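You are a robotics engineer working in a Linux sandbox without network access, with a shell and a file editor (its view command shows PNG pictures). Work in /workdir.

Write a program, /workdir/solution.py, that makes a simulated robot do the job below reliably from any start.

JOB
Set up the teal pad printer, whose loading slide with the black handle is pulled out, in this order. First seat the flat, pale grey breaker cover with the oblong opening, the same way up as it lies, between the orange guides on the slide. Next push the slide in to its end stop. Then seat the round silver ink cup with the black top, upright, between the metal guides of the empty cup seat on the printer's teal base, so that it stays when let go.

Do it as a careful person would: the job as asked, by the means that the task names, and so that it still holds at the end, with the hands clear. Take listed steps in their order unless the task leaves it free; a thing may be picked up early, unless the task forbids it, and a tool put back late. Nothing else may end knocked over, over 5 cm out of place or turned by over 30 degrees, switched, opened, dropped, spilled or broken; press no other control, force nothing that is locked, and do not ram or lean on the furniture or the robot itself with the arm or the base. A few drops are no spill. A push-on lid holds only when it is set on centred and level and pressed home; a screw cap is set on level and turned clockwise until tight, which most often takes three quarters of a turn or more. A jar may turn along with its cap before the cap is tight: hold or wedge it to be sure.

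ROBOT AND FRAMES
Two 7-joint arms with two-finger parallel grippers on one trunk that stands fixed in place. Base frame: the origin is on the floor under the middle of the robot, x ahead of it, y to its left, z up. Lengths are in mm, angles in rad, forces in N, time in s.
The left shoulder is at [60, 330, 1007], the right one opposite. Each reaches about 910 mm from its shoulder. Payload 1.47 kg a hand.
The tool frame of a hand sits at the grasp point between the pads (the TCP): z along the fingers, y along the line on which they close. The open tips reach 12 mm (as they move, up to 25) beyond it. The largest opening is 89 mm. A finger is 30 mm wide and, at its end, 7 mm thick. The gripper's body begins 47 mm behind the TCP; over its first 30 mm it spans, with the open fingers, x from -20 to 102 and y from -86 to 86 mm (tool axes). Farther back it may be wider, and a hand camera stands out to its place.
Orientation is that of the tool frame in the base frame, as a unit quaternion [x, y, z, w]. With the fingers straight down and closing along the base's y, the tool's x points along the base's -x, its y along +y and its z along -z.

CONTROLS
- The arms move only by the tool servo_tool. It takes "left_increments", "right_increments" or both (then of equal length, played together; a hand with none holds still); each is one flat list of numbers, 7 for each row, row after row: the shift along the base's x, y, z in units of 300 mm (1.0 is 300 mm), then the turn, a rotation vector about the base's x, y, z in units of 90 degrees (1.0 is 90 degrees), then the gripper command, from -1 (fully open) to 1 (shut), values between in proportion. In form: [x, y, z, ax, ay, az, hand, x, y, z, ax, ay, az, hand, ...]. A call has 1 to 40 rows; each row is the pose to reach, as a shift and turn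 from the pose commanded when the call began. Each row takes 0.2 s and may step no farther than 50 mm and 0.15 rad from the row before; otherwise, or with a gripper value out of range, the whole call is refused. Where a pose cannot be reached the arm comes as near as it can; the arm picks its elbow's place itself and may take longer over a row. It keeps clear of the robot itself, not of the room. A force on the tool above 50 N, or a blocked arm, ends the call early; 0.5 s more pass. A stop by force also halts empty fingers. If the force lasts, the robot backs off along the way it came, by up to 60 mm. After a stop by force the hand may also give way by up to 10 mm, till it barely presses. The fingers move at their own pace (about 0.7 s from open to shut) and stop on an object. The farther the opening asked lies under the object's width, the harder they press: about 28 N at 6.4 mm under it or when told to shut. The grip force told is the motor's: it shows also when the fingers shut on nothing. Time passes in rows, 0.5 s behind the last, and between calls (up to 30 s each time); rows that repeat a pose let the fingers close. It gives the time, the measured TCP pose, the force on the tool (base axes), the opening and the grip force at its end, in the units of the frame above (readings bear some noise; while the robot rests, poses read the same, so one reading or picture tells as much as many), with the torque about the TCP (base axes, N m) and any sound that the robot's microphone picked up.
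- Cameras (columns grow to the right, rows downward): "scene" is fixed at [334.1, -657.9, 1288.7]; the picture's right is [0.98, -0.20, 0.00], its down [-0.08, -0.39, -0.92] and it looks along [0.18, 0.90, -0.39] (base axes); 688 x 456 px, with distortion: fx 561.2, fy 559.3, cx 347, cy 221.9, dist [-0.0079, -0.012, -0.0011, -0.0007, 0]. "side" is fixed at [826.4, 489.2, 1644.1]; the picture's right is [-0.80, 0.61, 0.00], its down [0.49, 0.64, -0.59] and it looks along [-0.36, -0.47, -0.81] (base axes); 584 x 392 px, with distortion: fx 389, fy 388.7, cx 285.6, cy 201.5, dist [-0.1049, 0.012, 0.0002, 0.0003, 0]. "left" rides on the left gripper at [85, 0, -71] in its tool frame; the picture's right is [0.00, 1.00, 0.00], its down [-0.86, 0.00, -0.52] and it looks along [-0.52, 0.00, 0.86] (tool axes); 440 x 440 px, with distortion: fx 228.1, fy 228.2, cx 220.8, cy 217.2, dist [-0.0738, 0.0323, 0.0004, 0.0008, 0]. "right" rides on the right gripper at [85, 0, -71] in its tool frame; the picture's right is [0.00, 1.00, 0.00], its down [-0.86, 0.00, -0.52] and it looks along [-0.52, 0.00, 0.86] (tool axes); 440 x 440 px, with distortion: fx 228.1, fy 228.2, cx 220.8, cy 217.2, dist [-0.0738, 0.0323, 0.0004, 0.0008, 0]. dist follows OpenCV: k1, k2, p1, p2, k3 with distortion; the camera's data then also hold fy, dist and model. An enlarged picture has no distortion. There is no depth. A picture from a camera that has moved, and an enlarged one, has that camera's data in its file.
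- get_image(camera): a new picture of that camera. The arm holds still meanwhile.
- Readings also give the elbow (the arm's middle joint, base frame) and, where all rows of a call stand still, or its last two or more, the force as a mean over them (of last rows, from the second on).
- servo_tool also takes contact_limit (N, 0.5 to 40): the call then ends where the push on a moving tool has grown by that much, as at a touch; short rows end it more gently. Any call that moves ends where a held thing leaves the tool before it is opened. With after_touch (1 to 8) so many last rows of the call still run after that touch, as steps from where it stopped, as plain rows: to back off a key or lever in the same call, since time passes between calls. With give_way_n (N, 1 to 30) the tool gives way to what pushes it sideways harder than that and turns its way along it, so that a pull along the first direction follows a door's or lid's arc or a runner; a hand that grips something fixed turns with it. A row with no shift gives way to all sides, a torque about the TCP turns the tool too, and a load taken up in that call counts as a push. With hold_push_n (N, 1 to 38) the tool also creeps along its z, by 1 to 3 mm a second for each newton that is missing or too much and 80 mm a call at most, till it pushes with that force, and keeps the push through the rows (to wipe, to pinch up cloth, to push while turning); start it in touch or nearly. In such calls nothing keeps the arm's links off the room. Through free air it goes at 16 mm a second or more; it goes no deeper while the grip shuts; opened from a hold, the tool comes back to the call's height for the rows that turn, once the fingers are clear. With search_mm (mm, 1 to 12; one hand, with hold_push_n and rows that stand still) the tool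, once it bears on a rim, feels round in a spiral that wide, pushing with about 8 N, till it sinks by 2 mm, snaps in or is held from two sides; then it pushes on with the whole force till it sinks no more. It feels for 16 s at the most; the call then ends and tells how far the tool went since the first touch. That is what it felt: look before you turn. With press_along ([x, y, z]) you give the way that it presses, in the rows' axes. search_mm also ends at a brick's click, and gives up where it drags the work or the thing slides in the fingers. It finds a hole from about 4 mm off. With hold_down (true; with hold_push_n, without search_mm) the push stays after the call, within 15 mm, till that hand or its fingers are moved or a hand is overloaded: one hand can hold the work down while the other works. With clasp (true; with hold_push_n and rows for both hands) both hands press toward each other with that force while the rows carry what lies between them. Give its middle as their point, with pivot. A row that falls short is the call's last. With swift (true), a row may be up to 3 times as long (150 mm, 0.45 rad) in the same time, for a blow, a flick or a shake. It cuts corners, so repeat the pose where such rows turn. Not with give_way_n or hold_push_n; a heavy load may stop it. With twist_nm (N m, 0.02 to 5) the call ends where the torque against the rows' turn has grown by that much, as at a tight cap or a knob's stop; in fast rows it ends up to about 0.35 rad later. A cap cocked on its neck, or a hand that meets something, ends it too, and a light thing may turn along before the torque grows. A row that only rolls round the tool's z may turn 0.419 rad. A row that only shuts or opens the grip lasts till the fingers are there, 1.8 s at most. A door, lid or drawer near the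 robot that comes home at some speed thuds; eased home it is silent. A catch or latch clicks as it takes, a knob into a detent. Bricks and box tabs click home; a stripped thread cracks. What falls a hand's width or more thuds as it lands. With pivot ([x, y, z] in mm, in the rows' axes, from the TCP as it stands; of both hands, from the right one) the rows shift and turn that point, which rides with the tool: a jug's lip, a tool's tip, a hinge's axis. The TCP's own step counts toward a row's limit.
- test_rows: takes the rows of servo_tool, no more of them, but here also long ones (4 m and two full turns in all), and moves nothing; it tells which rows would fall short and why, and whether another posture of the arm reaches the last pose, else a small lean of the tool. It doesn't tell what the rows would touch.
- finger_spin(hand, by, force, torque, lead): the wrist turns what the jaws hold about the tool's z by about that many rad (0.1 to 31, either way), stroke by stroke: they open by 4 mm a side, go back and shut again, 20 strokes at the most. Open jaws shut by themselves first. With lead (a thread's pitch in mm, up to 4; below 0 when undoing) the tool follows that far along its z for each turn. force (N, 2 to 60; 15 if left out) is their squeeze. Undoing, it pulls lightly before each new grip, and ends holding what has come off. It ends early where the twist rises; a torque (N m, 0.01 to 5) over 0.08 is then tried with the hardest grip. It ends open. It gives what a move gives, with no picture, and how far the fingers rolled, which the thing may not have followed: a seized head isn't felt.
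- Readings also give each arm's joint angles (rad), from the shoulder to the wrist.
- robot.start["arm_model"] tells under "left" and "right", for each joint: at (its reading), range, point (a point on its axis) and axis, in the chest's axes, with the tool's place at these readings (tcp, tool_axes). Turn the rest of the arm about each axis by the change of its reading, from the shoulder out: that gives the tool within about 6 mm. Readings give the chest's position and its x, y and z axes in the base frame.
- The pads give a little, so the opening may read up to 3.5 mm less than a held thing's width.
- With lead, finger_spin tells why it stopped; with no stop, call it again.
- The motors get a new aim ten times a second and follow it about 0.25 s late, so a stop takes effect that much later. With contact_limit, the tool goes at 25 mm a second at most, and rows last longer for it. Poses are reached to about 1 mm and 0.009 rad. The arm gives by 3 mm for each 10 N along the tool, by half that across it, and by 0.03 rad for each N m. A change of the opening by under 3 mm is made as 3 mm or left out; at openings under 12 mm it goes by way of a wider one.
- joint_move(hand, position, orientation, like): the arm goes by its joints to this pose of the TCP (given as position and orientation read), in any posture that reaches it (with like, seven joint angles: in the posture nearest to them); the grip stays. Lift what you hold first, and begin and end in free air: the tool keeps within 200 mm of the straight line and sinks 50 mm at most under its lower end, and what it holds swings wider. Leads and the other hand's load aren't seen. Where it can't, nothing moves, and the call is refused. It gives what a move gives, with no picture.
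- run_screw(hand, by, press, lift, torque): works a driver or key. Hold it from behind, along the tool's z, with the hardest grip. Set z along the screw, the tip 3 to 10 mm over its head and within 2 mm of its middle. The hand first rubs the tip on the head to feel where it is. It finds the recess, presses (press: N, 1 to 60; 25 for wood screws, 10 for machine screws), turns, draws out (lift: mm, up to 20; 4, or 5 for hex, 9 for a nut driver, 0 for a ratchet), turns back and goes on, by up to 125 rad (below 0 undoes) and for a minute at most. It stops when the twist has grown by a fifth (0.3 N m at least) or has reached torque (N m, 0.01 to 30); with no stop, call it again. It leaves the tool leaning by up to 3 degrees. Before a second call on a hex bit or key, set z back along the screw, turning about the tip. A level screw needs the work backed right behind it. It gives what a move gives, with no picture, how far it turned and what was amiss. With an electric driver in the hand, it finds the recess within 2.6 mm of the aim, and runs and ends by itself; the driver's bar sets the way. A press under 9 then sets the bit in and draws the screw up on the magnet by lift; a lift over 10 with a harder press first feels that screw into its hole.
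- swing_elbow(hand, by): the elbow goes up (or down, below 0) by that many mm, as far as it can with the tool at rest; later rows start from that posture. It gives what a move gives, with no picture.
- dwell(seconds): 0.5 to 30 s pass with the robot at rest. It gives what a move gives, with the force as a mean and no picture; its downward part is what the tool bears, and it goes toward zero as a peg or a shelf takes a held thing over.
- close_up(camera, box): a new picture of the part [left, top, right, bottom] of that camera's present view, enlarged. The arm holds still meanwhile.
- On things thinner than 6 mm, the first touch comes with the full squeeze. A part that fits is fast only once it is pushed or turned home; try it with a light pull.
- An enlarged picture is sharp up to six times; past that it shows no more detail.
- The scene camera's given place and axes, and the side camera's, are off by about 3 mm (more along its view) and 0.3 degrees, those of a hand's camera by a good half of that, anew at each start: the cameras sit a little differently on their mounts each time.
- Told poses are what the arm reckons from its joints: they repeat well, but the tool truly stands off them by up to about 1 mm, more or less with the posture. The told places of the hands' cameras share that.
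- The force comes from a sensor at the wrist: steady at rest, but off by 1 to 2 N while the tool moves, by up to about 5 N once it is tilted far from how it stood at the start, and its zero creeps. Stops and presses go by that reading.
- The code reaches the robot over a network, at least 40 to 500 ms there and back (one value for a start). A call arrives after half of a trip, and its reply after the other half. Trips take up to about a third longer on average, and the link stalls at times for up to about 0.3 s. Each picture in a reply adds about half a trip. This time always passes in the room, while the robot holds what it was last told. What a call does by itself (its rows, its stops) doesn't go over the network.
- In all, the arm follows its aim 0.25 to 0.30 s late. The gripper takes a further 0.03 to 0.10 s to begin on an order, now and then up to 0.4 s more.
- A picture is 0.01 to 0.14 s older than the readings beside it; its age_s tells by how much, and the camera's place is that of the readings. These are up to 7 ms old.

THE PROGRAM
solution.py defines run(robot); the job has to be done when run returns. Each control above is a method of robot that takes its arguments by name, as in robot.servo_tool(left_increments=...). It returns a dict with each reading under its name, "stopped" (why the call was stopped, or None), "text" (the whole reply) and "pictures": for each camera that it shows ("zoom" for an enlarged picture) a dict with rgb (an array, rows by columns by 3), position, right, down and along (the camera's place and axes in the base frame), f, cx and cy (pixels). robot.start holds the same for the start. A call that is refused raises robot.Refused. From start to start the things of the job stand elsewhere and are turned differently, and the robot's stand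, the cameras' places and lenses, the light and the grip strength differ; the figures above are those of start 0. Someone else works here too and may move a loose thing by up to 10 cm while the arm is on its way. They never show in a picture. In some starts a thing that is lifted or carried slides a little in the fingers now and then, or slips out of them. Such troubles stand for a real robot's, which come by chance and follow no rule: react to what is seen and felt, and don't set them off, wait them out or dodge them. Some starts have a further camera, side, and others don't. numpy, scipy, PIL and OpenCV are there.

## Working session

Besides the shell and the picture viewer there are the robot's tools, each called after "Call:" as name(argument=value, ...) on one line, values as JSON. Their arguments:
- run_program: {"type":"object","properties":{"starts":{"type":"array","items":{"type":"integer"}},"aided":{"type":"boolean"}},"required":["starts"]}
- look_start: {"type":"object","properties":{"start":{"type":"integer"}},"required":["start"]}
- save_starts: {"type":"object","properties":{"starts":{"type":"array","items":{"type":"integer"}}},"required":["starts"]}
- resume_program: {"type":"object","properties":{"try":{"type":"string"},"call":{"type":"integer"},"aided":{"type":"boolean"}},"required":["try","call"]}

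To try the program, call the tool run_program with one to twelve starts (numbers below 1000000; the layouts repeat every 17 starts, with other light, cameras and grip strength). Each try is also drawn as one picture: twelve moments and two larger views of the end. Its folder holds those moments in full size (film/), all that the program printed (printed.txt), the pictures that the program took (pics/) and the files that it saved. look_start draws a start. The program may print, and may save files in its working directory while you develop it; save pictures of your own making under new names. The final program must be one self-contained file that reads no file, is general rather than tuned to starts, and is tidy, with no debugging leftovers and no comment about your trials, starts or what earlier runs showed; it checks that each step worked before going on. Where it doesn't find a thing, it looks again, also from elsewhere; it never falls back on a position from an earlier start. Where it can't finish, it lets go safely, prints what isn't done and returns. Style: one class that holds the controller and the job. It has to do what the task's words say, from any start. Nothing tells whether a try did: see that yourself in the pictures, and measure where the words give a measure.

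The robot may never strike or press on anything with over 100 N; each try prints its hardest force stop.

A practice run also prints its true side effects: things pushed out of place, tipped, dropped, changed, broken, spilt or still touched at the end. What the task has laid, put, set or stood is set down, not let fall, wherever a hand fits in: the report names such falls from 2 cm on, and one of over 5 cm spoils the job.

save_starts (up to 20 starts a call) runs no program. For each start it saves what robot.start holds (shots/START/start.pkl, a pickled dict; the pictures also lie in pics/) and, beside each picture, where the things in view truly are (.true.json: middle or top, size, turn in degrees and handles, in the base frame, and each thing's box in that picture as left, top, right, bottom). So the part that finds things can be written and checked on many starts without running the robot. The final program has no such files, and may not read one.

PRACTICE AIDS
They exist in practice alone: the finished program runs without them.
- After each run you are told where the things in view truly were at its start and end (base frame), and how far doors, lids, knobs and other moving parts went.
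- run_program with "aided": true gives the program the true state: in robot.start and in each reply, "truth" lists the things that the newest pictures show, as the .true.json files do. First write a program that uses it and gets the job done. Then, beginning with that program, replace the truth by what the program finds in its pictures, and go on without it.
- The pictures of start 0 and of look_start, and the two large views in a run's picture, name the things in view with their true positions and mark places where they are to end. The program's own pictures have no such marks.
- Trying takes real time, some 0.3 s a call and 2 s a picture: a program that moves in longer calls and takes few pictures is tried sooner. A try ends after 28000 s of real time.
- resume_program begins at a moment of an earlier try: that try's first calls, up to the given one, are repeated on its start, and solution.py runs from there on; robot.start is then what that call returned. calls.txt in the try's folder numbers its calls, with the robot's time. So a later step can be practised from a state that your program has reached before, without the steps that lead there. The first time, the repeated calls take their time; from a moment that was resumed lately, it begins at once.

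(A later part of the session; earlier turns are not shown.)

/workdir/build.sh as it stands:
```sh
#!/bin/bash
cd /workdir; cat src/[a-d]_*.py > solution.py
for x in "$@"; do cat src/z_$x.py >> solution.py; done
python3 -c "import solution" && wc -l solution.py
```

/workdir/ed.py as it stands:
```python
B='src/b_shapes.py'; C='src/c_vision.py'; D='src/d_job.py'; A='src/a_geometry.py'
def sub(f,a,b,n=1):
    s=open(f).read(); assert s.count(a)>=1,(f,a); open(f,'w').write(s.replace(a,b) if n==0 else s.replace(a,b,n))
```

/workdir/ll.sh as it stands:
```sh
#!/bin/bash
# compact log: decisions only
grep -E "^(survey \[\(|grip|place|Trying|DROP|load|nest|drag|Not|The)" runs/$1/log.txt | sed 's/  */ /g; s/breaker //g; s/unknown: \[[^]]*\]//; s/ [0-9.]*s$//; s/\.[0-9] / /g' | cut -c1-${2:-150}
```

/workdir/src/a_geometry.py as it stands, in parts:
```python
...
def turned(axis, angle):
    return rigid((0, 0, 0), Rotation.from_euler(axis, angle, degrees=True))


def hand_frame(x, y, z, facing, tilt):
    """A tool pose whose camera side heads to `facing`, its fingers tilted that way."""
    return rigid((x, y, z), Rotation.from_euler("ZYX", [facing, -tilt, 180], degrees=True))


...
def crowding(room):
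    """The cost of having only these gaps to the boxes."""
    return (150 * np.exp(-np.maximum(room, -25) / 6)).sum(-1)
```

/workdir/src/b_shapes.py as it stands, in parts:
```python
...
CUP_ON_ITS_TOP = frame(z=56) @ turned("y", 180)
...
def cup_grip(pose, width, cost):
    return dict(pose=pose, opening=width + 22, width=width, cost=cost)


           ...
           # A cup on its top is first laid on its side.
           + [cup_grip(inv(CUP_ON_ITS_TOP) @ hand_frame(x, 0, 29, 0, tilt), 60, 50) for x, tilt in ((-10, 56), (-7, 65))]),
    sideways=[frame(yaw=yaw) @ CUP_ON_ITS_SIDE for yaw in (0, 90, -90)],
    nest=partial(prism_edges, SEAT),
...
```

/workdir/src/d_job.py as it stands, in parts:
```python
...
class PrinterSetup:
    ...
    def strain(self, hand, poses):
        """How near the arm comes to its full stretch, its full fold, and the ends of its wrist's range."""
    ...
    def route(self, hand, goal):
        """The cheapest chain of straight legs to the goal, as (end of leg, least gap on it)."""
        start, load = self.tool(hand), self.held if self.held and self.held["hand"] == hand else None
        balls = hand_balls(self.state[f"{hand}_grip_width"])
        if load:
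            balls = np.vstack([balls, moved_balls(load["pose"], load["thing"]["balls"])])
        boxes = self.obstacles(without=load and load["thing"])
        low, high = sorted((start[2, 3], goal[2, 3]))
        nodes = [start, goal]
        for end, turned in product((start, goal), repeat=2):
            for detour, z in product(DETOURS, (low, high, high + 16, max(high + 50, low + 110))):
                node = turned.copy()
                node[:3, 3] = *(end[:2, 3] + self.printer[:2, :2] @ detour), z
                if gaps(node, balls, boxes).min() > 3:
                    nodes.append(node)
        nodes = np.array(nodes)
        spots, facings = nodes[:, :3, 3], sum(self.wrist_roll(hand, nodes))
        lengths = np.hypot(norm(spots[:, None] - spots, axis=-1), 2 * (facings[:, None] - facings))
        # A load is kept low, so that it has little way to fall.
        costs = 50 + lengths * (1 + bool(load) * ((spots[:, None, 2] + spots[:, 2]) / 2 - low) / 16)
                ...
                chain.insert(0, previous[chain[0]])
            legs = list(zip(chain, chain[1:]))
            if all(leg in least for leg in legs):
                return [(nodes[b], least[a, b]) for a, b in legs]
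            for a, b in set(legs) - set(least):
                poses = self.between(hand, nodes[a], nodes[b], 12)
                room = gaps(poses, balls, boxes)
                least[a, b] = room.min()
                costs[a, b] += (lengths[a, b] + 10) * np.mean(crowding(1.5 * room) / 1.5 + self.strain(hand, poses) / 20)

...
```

```bash
cd /workdir && python3 - <<'EOF'
from ed import *
sub(B,'''           + [cup_grip(inv(CUP_ON_ITS_TOP) @ hand_frame(x, 0, 29, 0, tilt), 60, 50) for x, tilt in ((-10, 56), (-7, 65))]),''',
'''           + [cup_grip(inv(CUP_ON_ITS_TOP) @ hand_frame(x, 0, 29, 0, tilt), 60, 50)
              for x, tilt in ((-10, 56), (-7, 65))]),''')
sub(D,'''                costs[a, b] += (lengths[a, b] + 10) * np.mean(crowding(1.5 * room) / 1.5 + self.strain(hand, poses) / 20)''',
'''                toll = crowding(1.5 * room) / 1.5 + self.strain(hand, poses) / 20
                costs[a, b] += (lengths[a, b] + 10) * toll.mean()''')
sub(D,'''        for end, turned in product((start, goal), repeat=2):''','''        for end, attitude in product((start, goal), repeat=2):''')
sub(D,'''                node = turned.copy()''','''                node = attitude.copy()''')
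EOF
./build.sh dev
```

```text
1164 solution.py
```

Call:
run_program(starts=[60,61,62,63,64,65,66,67])

```text
start 60: the program ran to its end; ended at 158 s after 60 calls; force stops 0; side effects: none; picture: runs/028_start60/film.png
truly, at the start (base frame, mm): blank breaker cover middle [587.0, -229.0, 830.0], turned 153.0 degrees; pad printer fixture top [640.0, 44.0, 876.0], turned -90.0 degrees; pad printer loading slide middle [605.0, 44.0, 872.0], slid to 130.0 (shut 0.0, open 130.0); ink cup middle [490.0, 369.0, 848.0], turned -145.0 degrees; ink cup seat top [780.0, 250.0, 870.0], turned -90.0 degrees; pad printer power switch middle [675.0, -96.0, 905.0], turned to 0.0 degrees (shut 0.0, open 90.0); pad printer print button middle [681.0, -184.0, 905.0], slid to -0.0 (shut 0.0, open 2.0); pad printer printing pad middle [770.0, 80.0, 1000.0], slid to -0.0 (shut 0.0, open 70.0)
truly, at the end (base frame, mm): blank breaker cover middle [770.0, 45.0, 886.0], turned 178.0 degrees; pad printer fixture top [770.0, 44.0, 876.0], turned -90.0 degrees; pad printer loading slide middle [735.0, 44.0, 872.0], slid to -0.0 (shut 0.0, open 130.0); ink cup middle [781.0, 249.0, 898.0], turned -145.0 degrees; ink cup seat top [780.0, 250.0, 870.0], turned -90.0 degrees; lens cloth middle [554.0, 548.0, 821.0], its own corners [[476.0, 611.0, 824.0], [491.0, 474.0, 821.0], [628.0, 486.0, 824.0], [613.0, 623.0, 821.0]], 100% lying open; pad printer print button middle [681.0, -184.0, 905.0], slid to -0.0 (shut 0.0, open 2.0); thirty-two amp unmarked breaker handle middle [741.0, 393.0, 893.0], turned to -18.0 degrees (shut -18.0, open 18.0)
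truly, parts that move: pad printer loading slide slides from 0 (shut) to 130 (open) mm: 130 at the start, -0 to 130 on the way, -0 at the end; pad printer power switch turns from 0 (shut) to 90 (open) degrees: 0 at the start, 0 to 0 on the way, 0 at the end; pad printer print button slides from 0 (shut) to 2 (open) mm: -0 at the start, -0 to -0 on the way, -0 at the end; pad printer printing pad slides from 0 (shut) to 70 (open) mm: -0 at the start, -0 to -0 on the way, -0 at the end; thirty-two amp unmarked breaker handle turns from -18 (shut) to 18 (open) degrees: -18 at the start, -18 to -18 on the way, -18 at the end; hundred twenty-five amp unmarked breaker handle turns from -18 (shut) to 18 (open) degrees: -18 at the start, -18 to -18 on the way, -18 at the end
#60 The printer is set up.

start 61: the program ran to its end; ended at 214 s after 92 calls; force stops 0; side effects: none; picture: runs/028_start61/film.png
truly, at the start (base frame, mm): blank breaker cover middle [541.0, -213.0, 830.0], turned 125.0 degrees; pad printer fixture top [640.0, 95.0, 876.0], turned -90.0 degrees; pad printer loading slide middle [605.0, 95.0, 872.0], slid to 130.0 (shut 0.0, open 130.0); ink cup middle [555.0, 360.0, 848.0], turned -49.0 degrees; ink cup seat top [780.0, 300.0, 870.0], turned -90.0 degrees; pad printer power switch middle [675.0, -46.0, 905.0], turned to 0.0 degrees (shut 0.0, open 90.0); pad printer print button middle [681.0, -134.0, 905.0], slid to -0.0 (shut 0.0, open 2.0); pad printer printing pad middle [770.0, 130.0, 1000.0], slid to -0.0 (shut 0.0, open 70.0)
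truly, at the end (base frame, mm): blank breaker cover middle [772.0, 94.0, 886.0], turned 0.0 degrees; pad printer fixture top [770.0, 95.0, 876.0], turned -90.0 degrees; pad printer loading slide middle [735.0, 95.0, 872.0], slid to -0.0 (shut 0.0, open 130.0); ink cup middle [781.0, 300.0, 898.0], turned -50.0 degrees; ink cup seat top [780.0, 300.0, 870.0], turned -90.0 degrees; lens cloth middle [554.0, 598.0, 821.0], its own corners [[476.0, 661.0, 824.0], [491.0, 524.0, 821.0], [628.0, 536.0, 824.0], [613.0, 673.0, 821.0]], 100% lying open; thirty-two amp unmarked breaker handle middle [741.0, 418.0, 893.0], turned to -18.0 degrees (shut -18.0, open 18.0); pad printer print button middle [681.0, -134.0, 905.0], slid to -0.0 (shut 0.0, open 2.0)
truly, parts that move: pad printer loading slide slides from 0 (shut) to 130 (open) mm: 130 at the start, -0 to 130 on the way, -0 at the end; pad printer power switch turns from 0 (shut) to 90 (open) degrees: 0 at the start, 0 to 0 on the way, 0 at the end; pad printer print button slides from 0 (shut) to 2 (open) mm: -0 at the start, -0 to -0 on the way, -0 at the end; pad printer printing pad slides from 0 (shut) to 70 (open) mm: -0 at the start, -0 to -0 on the way, -0 at the end; thirty-two amp unmarked breaker handle turns from -18 (shut) to 18 (open) degrees: -18 at the start, -18 to -18 on the way, -18 at the end; hundred twenty-five amp unmarked breaker handle turns from -18 (shut) to 18 (open) degrees: -18 at the start, -18 to -18 on the way, -18 at the end; sixty-three amp breaker handle turns from -18 (shut) to 18 (open) degrees: -18 at the start, -18 to -18 on the way, -18 at the end
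#22 Trying to seat the breaker cover: the breaker cover slipped out of the fingers
#40 Trying to seat the breaker cover: the breaker cover slipped out of the fingers
#92 The printer is set up.

start 62: the program ran to its end; ended at 142 s after 59 calls; force stops 0; side effects: none; picture: runs/028_start62/film.png
truly, at the start (base frame, mm): blank breaker cover middle [580.0, -159.0, 830.0], turned -117.0 degrees; pad printer fixture top [640.0, -6.0, 876.0], turned -90.0 degrees; pad printer loading slide middle [605.0, -6.0, 872.0], slid to 130.0 (shut 0.0, open 130.0); ink cup middle [485.0, 272.0, 848.0], turned -20.0 degrees; ink cup seat top [780.0, 200.0, 870.0], turned -90.0 degrees; pad printer power switch middle [675.0, -146.0, 905.0], turned to 0.0 degrees (shut 0.0, open 90.0); pad printer print button middle [681.0, -234.0, 905.0], slid to -0.0 (shut 0.0, open 2.0); thirty-two amp unmarked breaker handle middle [741.0, 324.0, 893.0], turned to -18.0 degrees (shut -18.0, open 18.0); lens cloth middle [554.0, 498.0, 821.0], its own corners [[476.0, 561.0, 824.0], [491.0, 424.0, 821.0], [628.0, 436.0, 824.0], [613.0, 573.0, 821.0]], 100% lying open; pad printer printing pad middle [770.0, 30.0, 1000.0], slid to -0.0 (shut 0.0, open 70.0); unmarked circuit breaker middle [750.0, 324.0, 852.0], turned -92.0 degrees; hundred twenty-five amp unmarked breaker handle middle [741.0, 434.0, 893.0], turned to -18.0 degrees (shut -18.0, open 18.0)
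truly, at the end (base frame, mm): blank breaker cover middle [771.0, -5.0, 886.0], turned -180.0 degrees; pad printer fixture top [770.0, -6.0, 876.0], turned -90.0 degrees; pad printer loading slide middle [735.0, -6.0, 872.0], slid to -0.0 (shut 0.0, open 130.0); ink cup middle [781.0, 200.0, 898.0], turned -48.0 degrees; ink cup seat top [780.0, 200.0, 870.0], turned -90.0 degrees; lens cloth middle [554.0, 498.0, 821.0], its own corners [[476.0, 561.0, 824.0], [491.0, 424.0, 821.0], [628.0, 436.0, 824.0], [613.0, 573.0, 821.0]], 100% lying open; pad printer print button middle [681.0, -234.0, 905.0], slid to -0.0 (shut 0.0, open 2.0); pad printer power switch middle [675.0, -146.0, 905.0], turned to 0.0 degrees (shut 0.0, open 90.0); thirty-two amp unmarked breaker handle middle [741.0, 324.0, 893.0], turned to -18.0 degrees (shut -18.0, open 18.0); hundred twenty-five amp unmarked breaker handle middle [741.0, 434.0, 893.0], turned to -18.0 degrees (shut -18.0, open 18.0)
truly, parts that move: pad printer loading slide slides from 0 (shut) to 130 (open) mm: 130 at the start, -0 to 130 on the way, -0 at the end; pad printer power switch turns from 0 (shut) to 90 (open) degrees: 0 at the start, 0 to 0 on the way, 0 at the end; pad printer print button slides from 0 (shut) to 2 (open) mm: -0 at the start, -0 to -0 on the way, -0 at the end; thirty-two amp unmarked breaker handle turns from -18 (shut) to 18 (open) degrees: -18 at the start, -18 to -18 on the way, -18 at the end; pad printer printing pad slides from 0 (shut) to 70 (open) mm: -0 at the start, -0 to -0 on the way, -0 at the end; hundred twenty-five amp unmarked breaker handle turns from -18 (shut) to 18 (open) degrees: -18 at the start, -18 to -18 on the way, -18 at the end; sixty-three amp breaker handle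 turns from -18 (shut) to 18 (open) degrees: -18 at the start, -18 to -18 on the way, -18 at the end
#59 The printer is set up.

start 63: the program ran to its end; ended at 156 s after 65 calls; force stops 0; side effects: none; picture: runs/028_start63/film.png
truly, at the start (base frame, mm): blank breaker cover middle [582.0, -264.0, 830.0], turned -66.0 degrees; pad printer fixture top [640.0, 44.0, 876.0], turned -90.0 degrees; pad printer loading slide middle [605.0, 44.0, 872.0], slid to 130.0 (shut 0.0, open 130.0); ink cup middle [491.0, 161.0, 848.0], turned 149.0 degrees; ink cup seat top [780.0, 250.0, 870.0], turned -90.0 degrees; pad printer power switch middle [675.0, -96.0, 905.0], turned to 0.0 degrees (shut 0.0, open 90.0); pad printer print button middle [681.0, -184.0, 905.0], slid to -0.0 (shut 0.0, open 2.0)
truly, at the end (base frame, mm): blank breaker cover middle [770.0, 42.0, 886.0], turned -1.0 degrees; pad printer fixture top [770.0, 44.0, 876.0], turned -90.0 degrees; pad printer loading slide middle [735.0, 44.0, 872.0], slid to -0.0 (shut 0.0, open 130.0); ink cup middle [781.0, 251.0, 898.0], turned 149.0 degrees; ink cup seat top [780.0, 250.0, 870.0], turned -90.0 degrees; lens cloth middle [554.0, 548.0, 821.0], its own corners [[476.0, 611.0, 824.0], [491.0, 474.0, 821.0], [628.0, 486.0, 824.0], [613.0, 623.0, 821.0]], 100% lying open; pad printer print button middle [681.0, -184.0, 905.0], slid to -0.0 (shut 0.0, open 2.0); thirty-two amp unmarked breaker handle middle [741.0, 380.0, 893.0], turned to -18.0 degrees (shut -18.0, open 18.0)
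truly, parts that move: pad printer loading slide slides from 0 (shut) to 130 (open) mm: 130 at the start, -0 to 130 on the way, -0 at the end; pad printer power switch turns from 0 (shut) to 90 (open) degrees: 0 at the start, 0 to 0 on the way, 0 at the end; pad printer print button slides from 0 (shut) to 2 (open) mm: -0 at the start, -0 to -0 on the way, -0 at the end; pad printer printing pad slides from 0 (shut) to 70 (open) mm: -0 at the start, -0 to -0 on the way, -0 at the end; thirty-two amp unmarked breaker handle turns from -18 (shut) to 18 (open) degrees: -18 at the start, -18 to -18 on the way, -18 at the end; sixty-three amp breaker handle turns from -18 (shut) to 18 (open) degrees: -18 at the start, -18 to -18 on the way, -18 at the end
#16 Trying to seat the breaker cover: a finger touched something on its way round the breaker cover
#65 The printer is set up.

start 64: the program ran to its end; ended at 345 s after 143 calls; force stops 0; side effects: none; picture: runs/028_start64/film.png
truly, at the start (base frame, mm): blank breaker cover middle [573.0, -279.0, 830.0], turned -121.0 degrees; pad printer fixture top [640.0, 95.0, 876.0], turned -90.0 degrees; pad printer loading slide middle [605.0, 95.0, 872.0], slid to 130.0 (shut 0.0, open 130.0); ink cup middle [507.0, 446.0, 848.0], turned 8.0 degrees; ink cup seat top [780.0, 300.0, 870.0], turned -90.0 degrees; pad printer power switch middle [675.0, -46.0, 905.0], turned to 0.0 degrees (shut 0.0, open 90.0); pad printer print button middle [681.0, -134.0, 905.0], slid to -0.0 (shut 0.0, open 2.0); pad printer printing pad middle [770.0, 130.0, 1000.0], slid to -0.0 (shut 0.0, open 70.0)
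truly, at the end (base frame, mm): blank breaker cover middle [772.0, 94.0, 886.0], turned 0.0 degrees; pad printer fixture top [770.0, 95.0, 876.0], turned -90.0 degrees; pad printer loading slide middle [735.0, 95.0, 872.0], slid to 0.1 (shut 0.0, open 130.0); ink cup middle [781.0, 300.0, 898.0], turned 26.0 degrees; ink cup seat top [780.0, 300.0, 870.0], turned -90.0 degrees; lens cloth middle [554.0, 598.0, 821.0], its own corners [[476.0, 661.0, 824.0], [491.0, 524.0, 821.0], [628.0, 536.0, 824.0], [613.0, 673.0, 821.0]], 100% lying open; pad printer print button middle [681.0, -134.0, 905.0], slid to -0.0 (shut 0.0, open 2.0); thirty-two amp unmarked breaker handle middle [741.0, 466.0, 893.0], turned to -18.0 degrees (shut -18.0, open 18.0)
truly, parts that move: pad printer loading slide slides from 0 (shut) to 130 (open) mm: 130 at the start, 0.1 to 130 on the way, 0.1 at the end; pad printer power switch turns from 0 (shut) to 90 (open) degrees: 0 at the start, 0 to 0 on the way, 0 at the end; pad printer print button slides from 0 (shut) to 2 (open) mm: -0 at the start, -0 to -0 on the way, -0 at the end; pad printer printing pad slides from 0 (shut) to 70 (open) mm: -0 at the start, -0 to -0 on the way, -0 at the end; thirty-two amp unmarked breaker handle turns from -18 (shut) to 18 (open) degrees: -18 at the start, -18 to -18 on the way, -18 at the end; hundred twenty-five amp unmarked breaker handle turns from -18 (shut) to 18 (open) degrees: -18 at the start, -18 to -18 on the way, -18 at the end; sixty-three amp breaker handle turns from -18 (shut) to 18 (open) degrees: -18 at the start, -18 to -18 on the way, -18 at the end
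#16 Trying to seat the breaker cover: a finger touched something on its way round the breaker cover
#33 Trying to seat the breaker cover: the breaker cover slipped out of the fingers
#50 Trying to seat the breaker cover: the left arm fell short
#110 Trying to seat the ink cup: the ink cup slipped out of the fingers
#125 Trying to seat the ink cup: the ink cup slipped out of the fingers
#143 The printer is set up.

start 65: the program ran to its end; ended at 181 s after 70 calls; force stops 0; side effects: none; picture: runs/028_start65/film.png
truly, at the start (base frame, mm): blank breaker cover middle [583.0, -266.0, 830.0], turned -103.0 degrees; pad printer fixture top [640.0, 95.0, 876.0], turned -90.0 degrees; pad printer loading slide middle [605.0, 95.0, 872.0], slid to 130.0 (shut 0.0, open 130.0); ink cup middle [607.0, 380.0, 848.0], turned 151.0 degrees; ink cup seat top [780.0, 300.0, 870.0], turned -90.0 degrees; pad printer power switch middle [675.0, -46.0, 905.0], turned to 0.0 degrees (shut 0.0, open 90.0); pad printer print button middle [681.0, -134.0, 905.0], slid to -0.0 (shut 0.0, open 2.0)
truly, at the end (base frame, mm): blank breaker cover middle [772.0, 95.0, 886.0], turned 0.0 degrees; pad printer fixture top [770.0, 95.0, 876.0], turned -90.0 degrees; pad printer loading slide middle [735.0, 95.0, 872.0], slid to -0.0 (shut 0.0, open 130.0); ink cup middle [780.0, 300.0, 898.0], turned 151.0 degrees; ink cup seat top [780.0, 300.0, 870.0], turned -90.0 degrees; lens cloth middle [554.0, 598.0, 821.0], its own corners [[476.0, 661.0, 824.0], [491.0, 524.0, 821.0], [628.0, 536.0, 824.0], [613.0, 673.0, 821.0]], 100% lying open; pad printer print button middle [681.0, -134.0, 905.0], slid to -0.0 (shut 0.0, open 2.0)
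truly, parts that move: pad printer loading slide slides from 0 (shut) to 130 (open) mm: 130 at the start, -0 to 130 on the way, -0 at the end; pad printer power switch turns from 0 (shut) to 90 (open) degrees: 0 at the start, 0 to 0 on the way, 0 at the end; pad printer print button slides from 0 (shut) to 2 (open) mm: -0 at the start, -0 to -0 on the way, -0 at the end; pad printer printing pad slides from 0 (shut) to 70 (open) mm: -0 at the start, -0 to -0 on the way, -0 at the end
#22 Trying to seat the breaker cover: the breaker cover slipped out of the fingers
#70 The printer is set up.

start 66: the program ran to its end; ended at 167 s after 63 calls; force stops 0; side effects: none; picture: runs/028_start66/film.png
truly, at the start (base frame, mm): blank breaker cover middle [554.0, -274.0, 830.0], turned -122.0 degrees; pad printer fixture top [640.0, 94.0, 876.0], turned -90.0 degrees; pad printer loading slide middle [605.0, 94.0, 872.0], slid to 130.0 (shut 0.0, open 130.0); ink cup middle [492.0, 466.0, 848.0], turned 159.0 degrees; ink cup seat top [780.0, 300.0, 870.0], turned -90.0 degrees; pad printer power switch middle [675.0, -46.0, 905.0], turned to 0.0 degrees (shut 0.0, open 90.0); pad printer print button middle [681.0, -134.0, 905.0], slid to -0.0 (shut 0.0, open 2.0); pad printer printing pad middle [770.0, 130.0, 1000.0], slid to -0.0 (shut 0.0, open 70.0)
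truly, at the end (base frame, mm): blank breaker cover middle [770.0, 94.0, 886.0], turned 2.0 degrees; pad printer fixture top [770.0, 94.0, 876.0], turned -90.0 degrees; pad printer loading slide middle [735.0, 94.0, 872.0], slid to -0.0 (shut 0.0, open 130.0); ink cup middle [781.0, 300.0, 898.0], turned 156.0 degrees; ink cup seat top [780.0, 300.0, 870.0], turned -90.0 degrees; lens cloth middle [554.0, 598.0, 821.0], its own corners [[476.0, 661.0, 824.0], [491.0, 524.0, 821.0], [628.0, 536.0, 824.0], [613.0, 673.0, 821.0]], 100% lying open; pad printer print button middle [681.0, -134.0, 905.0], slid to -0.0 (shut 0.0, open 2.0)
truly, parts that move: pad printer loading slide slides from 0 (shut) to 130 (open) mm: 130 at the start, -0 to 130 on the way, -0 at the end; pad printer power switch turns from 0 (shut) to 90 (open) degrees: 0 at the start, 0 to 0 on the way, 0 at the end; pad printer print button slides from 0 (shut) to 2 (open) mm: -0 at the start, -0 to -0 on the way, -0 at the end; pad printer printing pad slides from 0 (shut) to 70 (open) mm: -0 at the start, -0 to -0 on the way, -0 at the end; thirty-two amp unmarked breaker handle turns from -18 (shut) to 18 (open) degrees: -18 at the start, -18 to -18 on the way, -18 at the end; hundred twenty-five amp unmarked breaker handle turns from -18 (shut) to 18 (open) degrees: -18 at the start, -18 to -18 on the way, -18 at the end; sixty-three amp breaker handle turns from -18 (shut) to 18 (open) degrees: -18 at the start, -18 to -18 on the way, -18 at the end
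#63 The printer is set up.

start 67: the program ran to its end; ended at 144 s after 53 calls; force stops 0; side effects: none; picture: runs/028_start67/film.png
truly, at the start (base frame, mm): blank breaker cover middle [564.0, -265.0, 830.0], turned 149.0 degrees; pad printer fixture top [640.0, -6.0, 876.0], turned -90.0 degrees; pad printer loading slide middle [605.0, -6.0, 872.0], slid to 130.0 (shut 0.0, open 130.0); ink cup middle [499.0, 205.0, 848.0], turned -163.0 degrees; ink cup seat top [780.0, 200.0, 870.0], turned -90.0 degrees; pad printer power switch middle [675.0, -146.0, 905.0], turned to 0.0 degrees (shut 0.0, open 90.0); pad printer print button middle [681.0, -234.0, 905.0], slid to -0.0 (shut 0.0, open 2.0); pad printer printing pad middle [770.0, 30.0, 1000.0], slid to -0.0 (shut 0.0, open 70.0)
truly, at the end (base frame, mm): blank breaker cover middle [770.0, -5.0, 886.0], turned -180.0 degrees; pad printer fixture top [770.0, -6.0, 876.0], turned -90.0 degrees; pad printer loading slide middle [735.0, -6.0, 872.0], slid to -0.0 (shut 0.0, open 130.0); ink cup middle [781.0, 200.0, 898.0], turned -164.0 degrees; ink cup seat top [780.0, 200.0, 870.0], turned -90.0 degrees; lens cloth middle [554.0, 498.0, 821.0], its own corners [[476.0, 561.0, 824.0], [491.0, 424.0, 821.0], [628.0, 436.0, 824.0], [613.0, 573.0, 821.0]], 100% lying open; pad printer print button middle [681.0, -234.0, 905.0], slid to -0.0 (shut 0.0, open 2.0); pad printer power switch middle [675.0, -146.0, 905.0], turned to 0.0 degrees (shut 0.0, open 90.0)
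truly, parts that move: pad printer loading slide slides from 0 (shut) to 130 (open) mm: 130 at the start, -0 to 130 on the way, -0 at the end; pad printer power switch turns from 0 (shut) to 90 (open) degrees: 0 at the start, 0 to 0 on the way, 0 at the end; pad printer print button slides from 0 (shut) to 2 (open) mm: -0 at the start, -0 to -0 on the way, -0 at the end; pad printer printing pad slides from 0 (shut) to 70 (open) mm: -0 at the start, -0 to -0 on the way, -0 at the end; thirty-two amp unmarked breaker handle turns from -18 (shut) to 18 (open) degrees: -18 at the start, -18 to -18 on the way, -18 at the end
#53 The printer is set up.
```

```bash
cd /workdir; sed -n '14,112p' runs/028_start64/log.txt | sed 's/  */ /g; s/ F \[[^]]*\]//; s/breaker //g; s/unknown: \[[^]]*\]//' | cut -c1-175
```

```text
 #8 25.9s l n9 ( 380.2 359.8 1130.2 | f 0.0 t 24.8) err 0.3 0.004 w88.9 J [0.4, -0.9, -0.3, 2.4, -0.3, 1.2, 0.2] e1223 
route right [('( 552.2 -268.7 917.1 | f -30.7 t 15.0)', 58)] 0.1s
 #9 28.3s r n9 ( 552.3 -268.9 917.5 | f -30.7 t 14.9) err 0.4 0.004 w88.9 J [-0.7, 0.0, 0.8, 2.2, -0.3, 0.7, 0.9] e1298 
 #10 look 3 right
survey [('cover', '( 572.2 -278.2 817.3 | 59.3)', 0.4)]  C[100] K[14 6 19 18 15 - 15 -] 0.2s
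grip 262 right ( -0.0 -4.6 24.4 | f 90.0 t 15.0) ( 568.3 -275.9 841.7 | f -30.7 t 15.0) 0.9s
 #11 30.6s r n2 ( 552.9 -266.2 909.1 | f -30.7 t 15.1) err 0.5 0.005 w88.9 J [-0.7, 0.1, 0.8, 2.2, -0.3, 0.7, 1.0] e1297 
 #12 34.4s r n19 ( 564.5 -273.5 855.4 | f -30.7 t 15.1) err 14.4 0.007 4 w88.9 J [-0.6, 0.2, 0.8, 2.2, -0.6, 0.6, 1.1] e1282 stopped in row 16 (right hand): the force on the t
 #13 36.8s r n9 ( 548.9 -263.8 923.4 | f -30.7 t 15.1) err 0.4 0.002 w88.9 J [-0.6, 0.0, 0.8, 2.2, -0.3, 0.7, 0.9] e1299 
route right [('( 380.0 -360.0 1130.0 | f -0.0 t 25.0)', 71)] 0.0s
 #14 39.3s r n9 ( 379.7 -361.0 1129.2 | f 0.2 t 25.2) err 1.3 0.005 w88.9 J [-0.3, -0.9, 0.1, 2.4, 0.2, 1.2, -0.3] e1233 
route left [('( 569.8 163.6 989.2 | f -0.1 t 40.0)', 76)] 0.1s
 #15 42.6s l n9 ( 569.7 164.7 988.9 | f -0.1 t 40.2) err 1.1 0.004 w88.9 J [0.2, -0.1, 0.1, 2.4, -0.7, 0.3, 1.0] e1304 
 #16 look 4 left
nest True ( 639.2 93.8 879.9 | 0.0) G[83 | 83 46 46 28 19 19]
survey []  C[-] K[16 - - 7 15 7 14 11] 0.2s
Trying to seat the cover: a finger touched something on its way round the cover
grip 280 right ( -0.0 -4.6 24.4 | f 90.0 t 15.0) ( 568.3 -275.9 841.7 | f -30.7 t 15.0) 0.9s
route left [('( 380.0 360.0 1130.0 | f -0.0 t 25.0)', 75)] 0.0s
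 #17 47.2s l n9 ( 380.1 359.4 1130.6 | f -0.1 t 25.0) err 0.9 0.002 w88.9 J [0.3, -0.9, -0.3, 2.4, -0.3, 1.2, 0.2] e1224 
route right [('( 552.7 -266.6 909.3 | f -30.7 t 15.0)', 58)] 0.1s
 #18 49.7s r n9 ( 553.8 -266.1 909.8 | f -30.5 t 15.0) err 1.3 0.003 w88.9 J [-0.7, 0.1, 0.8, 2.2, -0.3, 0.7, 1.0] e1296 
 #19 look 5 right
survey [('cover', '( 575.9 -330.8 816.9 | 56.8)', 0.6)]  C[5 100 23 6 4 25 100 4 4] K[19 17 9 0 20 5 0 8] 1.3s
grip 288 right ( -0.0 -4.6 24.4 | f 90.0 t 15.0) ( 572.1 -328.3 841.3 | f -33.2 t 15.0) 0.8s
route right [('( 556.9 -318.3 908.9 | f -33.2 t 15.0)', 57)] 0.0s
 #20 53.2s r n3 ( 556.5 -318.9 909.2 | f -33.4 t 14.9) err 0.8 0.004 w88.9 J [-0.7, 0.0, 0.8, 2.2, -0.3, 0.7, 0.9] e1297 
 #21 look 6 right
survey [('cover', '( 576.4 -330.6 817.3 | 56.8)', 0.3)]  C[100] K[14 33 13 0 1 5 22 20] 0.3s
grip 272 right ( -0.0 -4.6 24.4 | f 90.0 t 15.0) ( 572.6 -328.1 841.6 | f -33.2 t 15.0) 0.9s
 #22 55.5s r n2 ( 557.7 -317.9 909.2 | f -33.4 t 15.0) err 0.4 0.004 w88.9 J [-0.7, 0.0, 0.8, 2.2, -0.3, 0.7, 0.9] e1298 
 #23 59.9s r n19 ( 572.0 -328.4 841.5 | f -32.9 t 14.9) err 0.7 0.005 4 w88.9 J [-0.7, 0.3, 0.7, 2.2, -0.6, 0.6, 1.1] e1278 
 #24 look 7 right
survey [('cover', '( 576.3 -330.4 817.1 | 56.8)', 0.3)]  C[90] K[22 10 25 8 19] 0.2s
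 #25 61.6s r n3 ( 572.0 -328.1 841.8 | f -32.9 t 15.0) err 0.4 0.002 w75.2 J [-0.7, 0.3, 0.7, 2.2, -0.6, 0.6, 1.1] e1278 
 #26 63.2s r n5 ( 572.7 -328.2 853.2 | f -32.9 t 15.0) err 0.9 0.000 10 w75.2 J [-0.7, 0.2, 0.7, 2.2, -0.6, 0.6, 1.1] e1281 
place ( 639.2 93.8 879.9 | -180.0) True 0.3s
route right [('( 525.1 -158.1 928.3 | f 90.3 t 14.9)', 15), ('( 525.1 -158.1 944.3 | f 90.3 t 14.9)', 80), ('( 592.1 59.2 944.3 | f 90.3 t 14.9)', 16), ('( 640.1 59.1 928.3 | 
 #27 69.3s r n19 ( 526.0 -162.4 927.0 | f 87.6 t 15.0) err 4.6 0.048 w0.0 J [-1.1, 0.4, 1.5, 2.1, -0.3, 0.9, -1.0] e1269 stopped in row 18 (right hand): the held thing left th
 #28 70.8s r n4 ( 526.1 -162.4 927.0 | f 87.4 t 15.0) err 0.1 0.003 w0.0 J [-1.1, 0.4, 1.5, 2.1, -0.3, 0.9, -1.0] e1269 
 #29 72.6s r n6 ( 526.3 -162.4 997.3 | f 87.4 t 15.0) err 0.4 0.000 w0.0 J [-1.2, 0.4, 1.6, 2.0, -0.2, 1.1, -1.1] e1277 
 #30 74.4s r n3 ( 526.3 -162.4 997.2 | f 87.4 t 15.0) err 0.1 0.000 w88.9 J [-1.2, 0.4, 1.6, 2.0, -0.2, 1.1, -1.1] e1277 
route right [('( 380.0 -360.0 1130.0 | f -0.0 t 25.0)', 75)] 0.0s
 #31 78.3s r n16 ( 379.7 -360.1 1129.7 | f 0.1 t 25.1) err 0.4 0.003 w88.9 J [-2.5, 1.0, 2.7, 2.4, -0.5, 1.3, 0.4] e1205 
route left [('( 569.8 163.6 989.2 | f -0.1 t 40.0)', 75)] 0.0s
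 #32 80.8s l n9 ( 569.4 163.6 989.4 | f -0.0 t 40.0) err 0.5 0.002 w88.9 J [0.2, -0.1, 0.1, 2.4, -0.7, 0.3, 0.9] e1304 
 #33 look 8 left
nest True ( 639.6 94.0 879.7 | -0.3) G[85 | 85 45 45 30 29 26]
survey []  C[- - 30 25 5 31 37 10] K[14 - - 16 6 15 10 5] 1.3s
Trying to seat the cover: the cover slipped out of the fingers
 #34 look 9 left
survey []  C[- | 38 34 33 33 31 29] K[19 - - 16 15 7 12 5] 2.5s
 #35 look 10 right
survey [('cover', '( 529.6 -178.2 817.4 | 162.4)', 0.6)]  C[100 62 20 11 20 18 19 3] K[32 32 8 5 17 6 8 37] 1.3s
grip 265 left ( -0.0 -4.6 24.4 | f 90.0 t 15.0) ( 530.9 -173.8 841.7 | f-107.6 t 15.0) 1.1s
route left [('( 536.4 -156.6 909.3 | f-107.6 t 15.0)', 36)] 0.0s
 #36 92.4s l n21 ( 536.4 -156.5 908.6 | f-107.4 t 15.0) err 0.8 0.006 w88.9 J [0.6, 0.7, 0.3, 1.2, 0.1, 1.1, -1.2] e1191 
 #37 look 11 left
survey [('cover', '( 529.9 -179.0 824.3 | 162.4)', 0.3)]  C[100] K[7 9 24 5 0 22 18 10] 0.3s
grip 44 left ( -0.0 -4.6 24.4 | f 90.0 t 15.0) ( 531.3 -174.6 848.7 | f-107.6 t 15.0) 1.2s
 #38 94.9s l n2 ( 537.2 -157.4 917.1 | f-107.9 t 15.0) err 0.9 0.008 w88.9 J [0.6, 0.7, 0.3, 1.2, 0.1, 1.1, -1.2] e1192 
 #39 99.3s l n19 ( 531.4 -174.5 848.2 | f-107.5 t 15.0) err 0.5 0.005 4 w88.9 J [0.6, 0.8, 0.3, 1.3, 0.1, 1.0, -1.2] e1170 
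 #40 look 12 left
survey [('cover', '( 530.1 -178.5 824.1 | 162.4)', 0.2)]  C[100] K[22 13 20 17 14 14 5 11] 0.2s
 #41 101.3s l n3 ( 531.4 -174.4 848.5 | f-107.5 t 15.0) err 0.3 0.000 w74.8 J [0.6, 0.8, 0.3, 1.3, 0.1, 1.0, -1.2] e1170 
 #42 102.9s l n5 ( 531.5 -174.4 860.3 | f-107.5 t 15.0) err 0.2 0.000 10 w74.8 J [0.6, 0.8, 0.3, 1.3, 0.1, 1.0, -1.1] e1175 
place ( 639.6 94.0 879.7 | -0.3) True 0.2s
route left [('( 531.7 -104.4 860.3 | f 89.9 t 15.0)', 23), ('( 531.7 -104.4 943.9 | f 89.9 t 15.0)', 23), ('( 591.4 59.9 943.9 | f 89.9 t 15.0)', 16), ('( 639.4 59.8 927.9 | f
 #43 110.5s l n21 ( 531.4 -126.4 860.1 | f 28.9 t 14.9) err 0.4 0.007 w74.8 J [1.2, 0.8, -0.5, 1.4, 0.1, 1.0, 1.3] e1188 
 #44 113.1s l n10 ( 531.4 -103.9 860.3 | f 89.5 t 15.0) err 0.6 0.006 w74.8 J [1.1, 1.0, -0.6, 1.0, 0.3, 1.5, 2.2] e1136 
 #45 115.1s l n6 ( 531.5 -104.4 943.4 | f 89.9 t 15.1) err 0.5 0.002 w8.4 J [1.0, 1.0, -0.6, 0.7, 0.3, 1.7, 2.2] e1133 stopped in row 6 (left hand): the held thing left the to
 #46 116.5s l n4 ( 531.6 -104.4 943.6 | f 89.9 t 15.0) err 0.2 0.003 w0.0 J [1.0, 1.0, -0.6, 0.7, 0.3, 1.7, 2.2] e1135 
 #47 117.7s l n6 ( 530.9 -103.2 971.1 | f 89.9 t 15.1) err 42.5 0.003 w0.0 J [0.9, 1.1, -0.5, 0.3, 0.3, 1.9, 2.3] e1095 
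 #48 119.5s l n3 ( 530.7 -103.3 971.5 | f 89.9 t 15.0) err 0.5 0.003 w88.9 J [0.9, 1.1, -0.5, 0.3, 0.3, 1.9, 2.3] e1094 
route left [('( 569.8 163.6 989.2 | f -0.1 t 40.0)', 60)] 1.3s
 #49 125.0s l n18 ( 570.1 163.8 988.3 | f -0.0 t 39.8) err 1.0 0.005 w88.9 J [1.3, -0.2, -1.0, 2.3, -1.0, 0.4, 1.1] e1300 
 #50 look 13 left
nest True ( 639.3 93.9 879.6 | 0.1) G[92 | 93 43 43 27 27 25]
survey []  C[- - 30 25 6 36 11 32] K[19 15 21 17 - - 4 10] 1.2s
Trying to seat the cover: the left arm fell short
 #51 look 14 left
survey []  C[- | 36 34 34 33 32 30] K[19 25 19 15 - - 7 14] 2.4s
 #52 look 15 right
survey [('cover', '( 529.6 -102.0 815.5 | -0.5)', 0.1)]  C[85 41 8 11 19 19 3 19] K[27 31 9 5 14 5 8 4] 1.3s
grip 341 left ( -4.2 -6.0 42.3 | f -0.0 t 40.0) ( 525.4 -108.0 857.8 | f -0.5 t 40.0) 0.9s
 #53 133.5s l n3 ( 570.1 163.4 988.5 | f 0.1 t 39.8) err 0.4 0.002 w0.0 J [1.3, -0.2, -1.0, 2.3, -1.0, 0.4, 1.1] e1300 
route left [('( 521.7 -6.5 988.5 | f 0.1 t 39.8)', 57), ('( 480.4 -107.6 911.5 | f -0.5 t 40.0)', 49)] 0.1s
 #54 135.4s l n6 ( 520.7 -6.7 988.5 | f 0.1 t 39.8) err 1.0 0.000 w0.0 J [1.4, 0.1, -0.7, 2.1, -0.8, 0.6, 1.3] e1297 
 #55 137.0s l n5 ( 481.3 -107.5 911.5 | f -0.7 t 40.2) err 0.9 0.005 w0.0 J [1.5, 0.4, -0.7, 2.0, -0.7, 0.5, 1.5] e1263 
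 #56 look 16 left
survey [('cover', '( 529.9 -102.2 824.5 | -0.4)', 0.7)]  C[100] K[4 4 23 18 0 0 8 10] 0.2s
grip 63 left ( -0.0 -4.6 24.4 | f 90.0 t 15.0) ( 529.9 -97.7 848.9 | f -90.4 t 15.0) 1.0s
 #57 140.2s l n3 ( 481.5 -107.0 911.7 | f -0.6 t 40.2) err 0.6 0.002 w88.9 J [1.5, 0.4, -0.7, 2.0, -0.7, 0.5, 1.5] e1265 
route left [('( 530.1 -79.6 916.5 | f -90.4 t 15.0)', 50)] 0.0s
 #58 144.5s l n18 ( 529.9 -79.7 916.6 | f -90.7 t 15.0) err 0.3 0.004 w88.9 J [0.5, 0.5, 0.2, 1.6, 0.1, 0.9, -1.0] e1247 
 #59 look 17 left
survey [('cover', '( 530.1 -103.4 824.4 | -0.5)', 0.3)]  C[100] K[5 9 21 19 6 11 19 6] 0.2s
grip 55 left ( -0.0 -4.6 24.4 | f 90.0 t 15.0) ( 530.1 -98.9 848.8 | f -90.5 t 15.0) 0.9s
 #60 146.8s l n2 ( 529.8 -80.7 916.5 | f -90.7 t 15.0) err 0.5 0.003 w88.9 J [0.5, 0.5, 0.2, 1.6, 0.1, 0.9, -1.0] e1246 
```

```bash
cd /workdir && for r in 026_start54 028_start61 028_start64 028_start65; do echo == $r; grep -E "left the tool|slipped" -B0 runs/$r/log.txt | sed 's/  */ /g; s/ J \[[^]]*\]//; s/ F \[[^]]*\]//' | cut -c1-130; grep -A4 slipped runs/$r/log.txt | grep "^survey" | sed 's/  */ /g' | cut -c1-110; done; ./ll.sh 028_start63 130 | head -10
```

```text
== 026_start54
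 #58 141.1s l n12 ( 579.3 307.1 904.2 | f -30.2 t 29.6) err 98.2 0.010 w0.0 e1297 stopped in row 6 (left hand): the held thing lef
--
Trying to seat the ink cup: the ink cup slipped out of the fingers
survey [('ink cup', '( 538.6 340.0 820.3 | 0.0)', 0.6)] unknown: [] K[99 21 99 - 14 8 17 6] 0.2s
== 028_start61
 #16 41.0s r n6 ( 539.1 -143.7 921.6 | f 35.2 t 15.2) err 0.9 0.002 w0.0 e1297 stopped in row 6 (right hand): the held thing left 
--
Trying to seat the breaker cover: the breaker cover slipped out of the fingers
--
 #34 79.5s r n5 ( 538.9 -96.9 938.1 | f 89.8 t 15.1) err 0.8 0.003 w0.0 e1287 stopped in row 5 (right hand): the held thing left t
--
Trying to seat the breaker cover: the breaker cover slipped out of the fingers
survey [('ink cup', '( 554.2 358.3 815.2 | -0.1)', 0.2)] unknown: ['breaker cover'] C[- | 36 36 35 32 32 31] K
survey [('breaker cover', '( 543.9 -165.3 820.6 | 125.0)', 0.4)] unknown: [] C[88 81 36 10 19 11 10 21] K[-] 1
survey [('ink cup', '( 554.5 358.5 814.5 | -0.1)', 0.1)] unknown: ['breaker cover'] C[- | 42 36 35 32 32 30] K
survey [('breaker cover', '( 543.4 -93.3 820.7 | -0.3)', 0.5)] unknown: [] C[85 74 9 12 18 11 19 3] K[-] 1.2s
== 028_start64
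 #27 69.3s r n19 ( 526.0 -162.4 927.0 | f 87.6 t 15.0) err 4.6 0.048 w0.0 e1269 stopped in row 18 (right hand): the held thing lef
--
Trying to seat the breaker cover: the breaker cover slipped out of the fingers
--
 #45 115.1s l n6 ( 531.5 -104.4 943.4 | f 89.9 t 15.1) err 0.5 0.002 w8.4 e1133 stopped in row 6 (left hand): the held thing left 
--
 #107 266.8s l n5 ( 655.4 299.2 935.5 | f -0.2 t 29.9) err 0.1 0.003 w24.4 e1280 stopped in row 5 (left hand): the held thing left
--
Trying to seat the ink cup: the ink cup slipped out of the fingers
--
 #122 301.5s l n5 ( 655.6 299.3 934.9 | f -15.1 t 29.8) err 0.7 0.002 w0.0 e1284 stopped in row 5 (left hand): the held thing left
--
Trying to seat the ink cup: the ink cup slipped out of the fingers
survey [] unknown: ['breaker cover', 'ink cup'] C[- | 38 34 33 33 31 29] K[19 - - 16 15 7 12 5] 2.5s
survey [('breaker cover', '( 529.6 -178.2 817.4 | 162.4)', 0.6)] unknown: ['ink cup'] C[100 62 20 11 20 18 19 
survey [('ink cup', '( 645.9 302.6 823.3 | -0.1)', 0.5)] unknown: [] K[97 29 48 11 - 16 13 4] 0.2s
survey [('ink cup', '( 651.9 293.3 823.5 | -0.1)', 0.2)] unknown: [] K[98 21 31 16 18 - 7 21] 0.2s
== 028_start65
 #16 46.2s r n16 ( 535.5 -102.8 867.8 | f 85.7 t 15.0) err 11.3 0.081 w1.3 e1272 stopped in row 16 (right hand): the held thing le
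--
 #18 49.0s r n6 ( 536.4 -104.9 894.4 | f 85.5 t 15.0) err 43.0 0.003 w0.0 e1279 stopped in row 3 (right hand): the held thing left
--
Trying to seat the breaker cover: the breaker cover slipped out of the fingers
survey [('ink cup', '( 603.9 382.8 819.9 | 0.4)', 0.4)] unknown: ['breaker cover'] C[- | 34 34 33 30 29 27] K[
survey [('breaker cover', '( 565.7 -133.7 824.4 | 158.1)', 0.5)] unknown: [] C[92 84 36 16 16 4 18 3] K[-] 1.1
survey [('cover', '( 580 -261 824 | 114.4)', 0.5), ('ink cup', '( 489 162 823 | 0.4)', 0.3)]  G[81 44 81 43 39 38 41 43] C[99 94 6
nest True ( 638 45 878 | 0.1) G[79 | 79 43 43 27 25 21]
survey [('ink cup', '( 487 161 820 | 0.4)', 1.0)]  C[-] K[98]
grip 50 right ( -0 -4 24 | f 90 t 15.0) ( 576 -263 848 | f 24 t 15.0)
survey [('cover', '( 583 -266 820 | 114.5)', 0.5)]  C[100] K[-]
grip 41 right ( -0 -4 24 | f 90 t 15.0) ( 579 -268 845 | f 24 t 15.0)
nest True ( 638 45 878 | 0.2) G[79 | 79 42 42 26 26 25]
survey [('ink cup', '( 487 162 820 | 0.4)', 1.3)]  C[-] K[99]
Trying to seat the cover: a finger touched something on its way round the cover
grip 61 right ( -0 -4 24 | f 90 t 15.0) ( 579 -268 845 | f 24 t 15.0)
```

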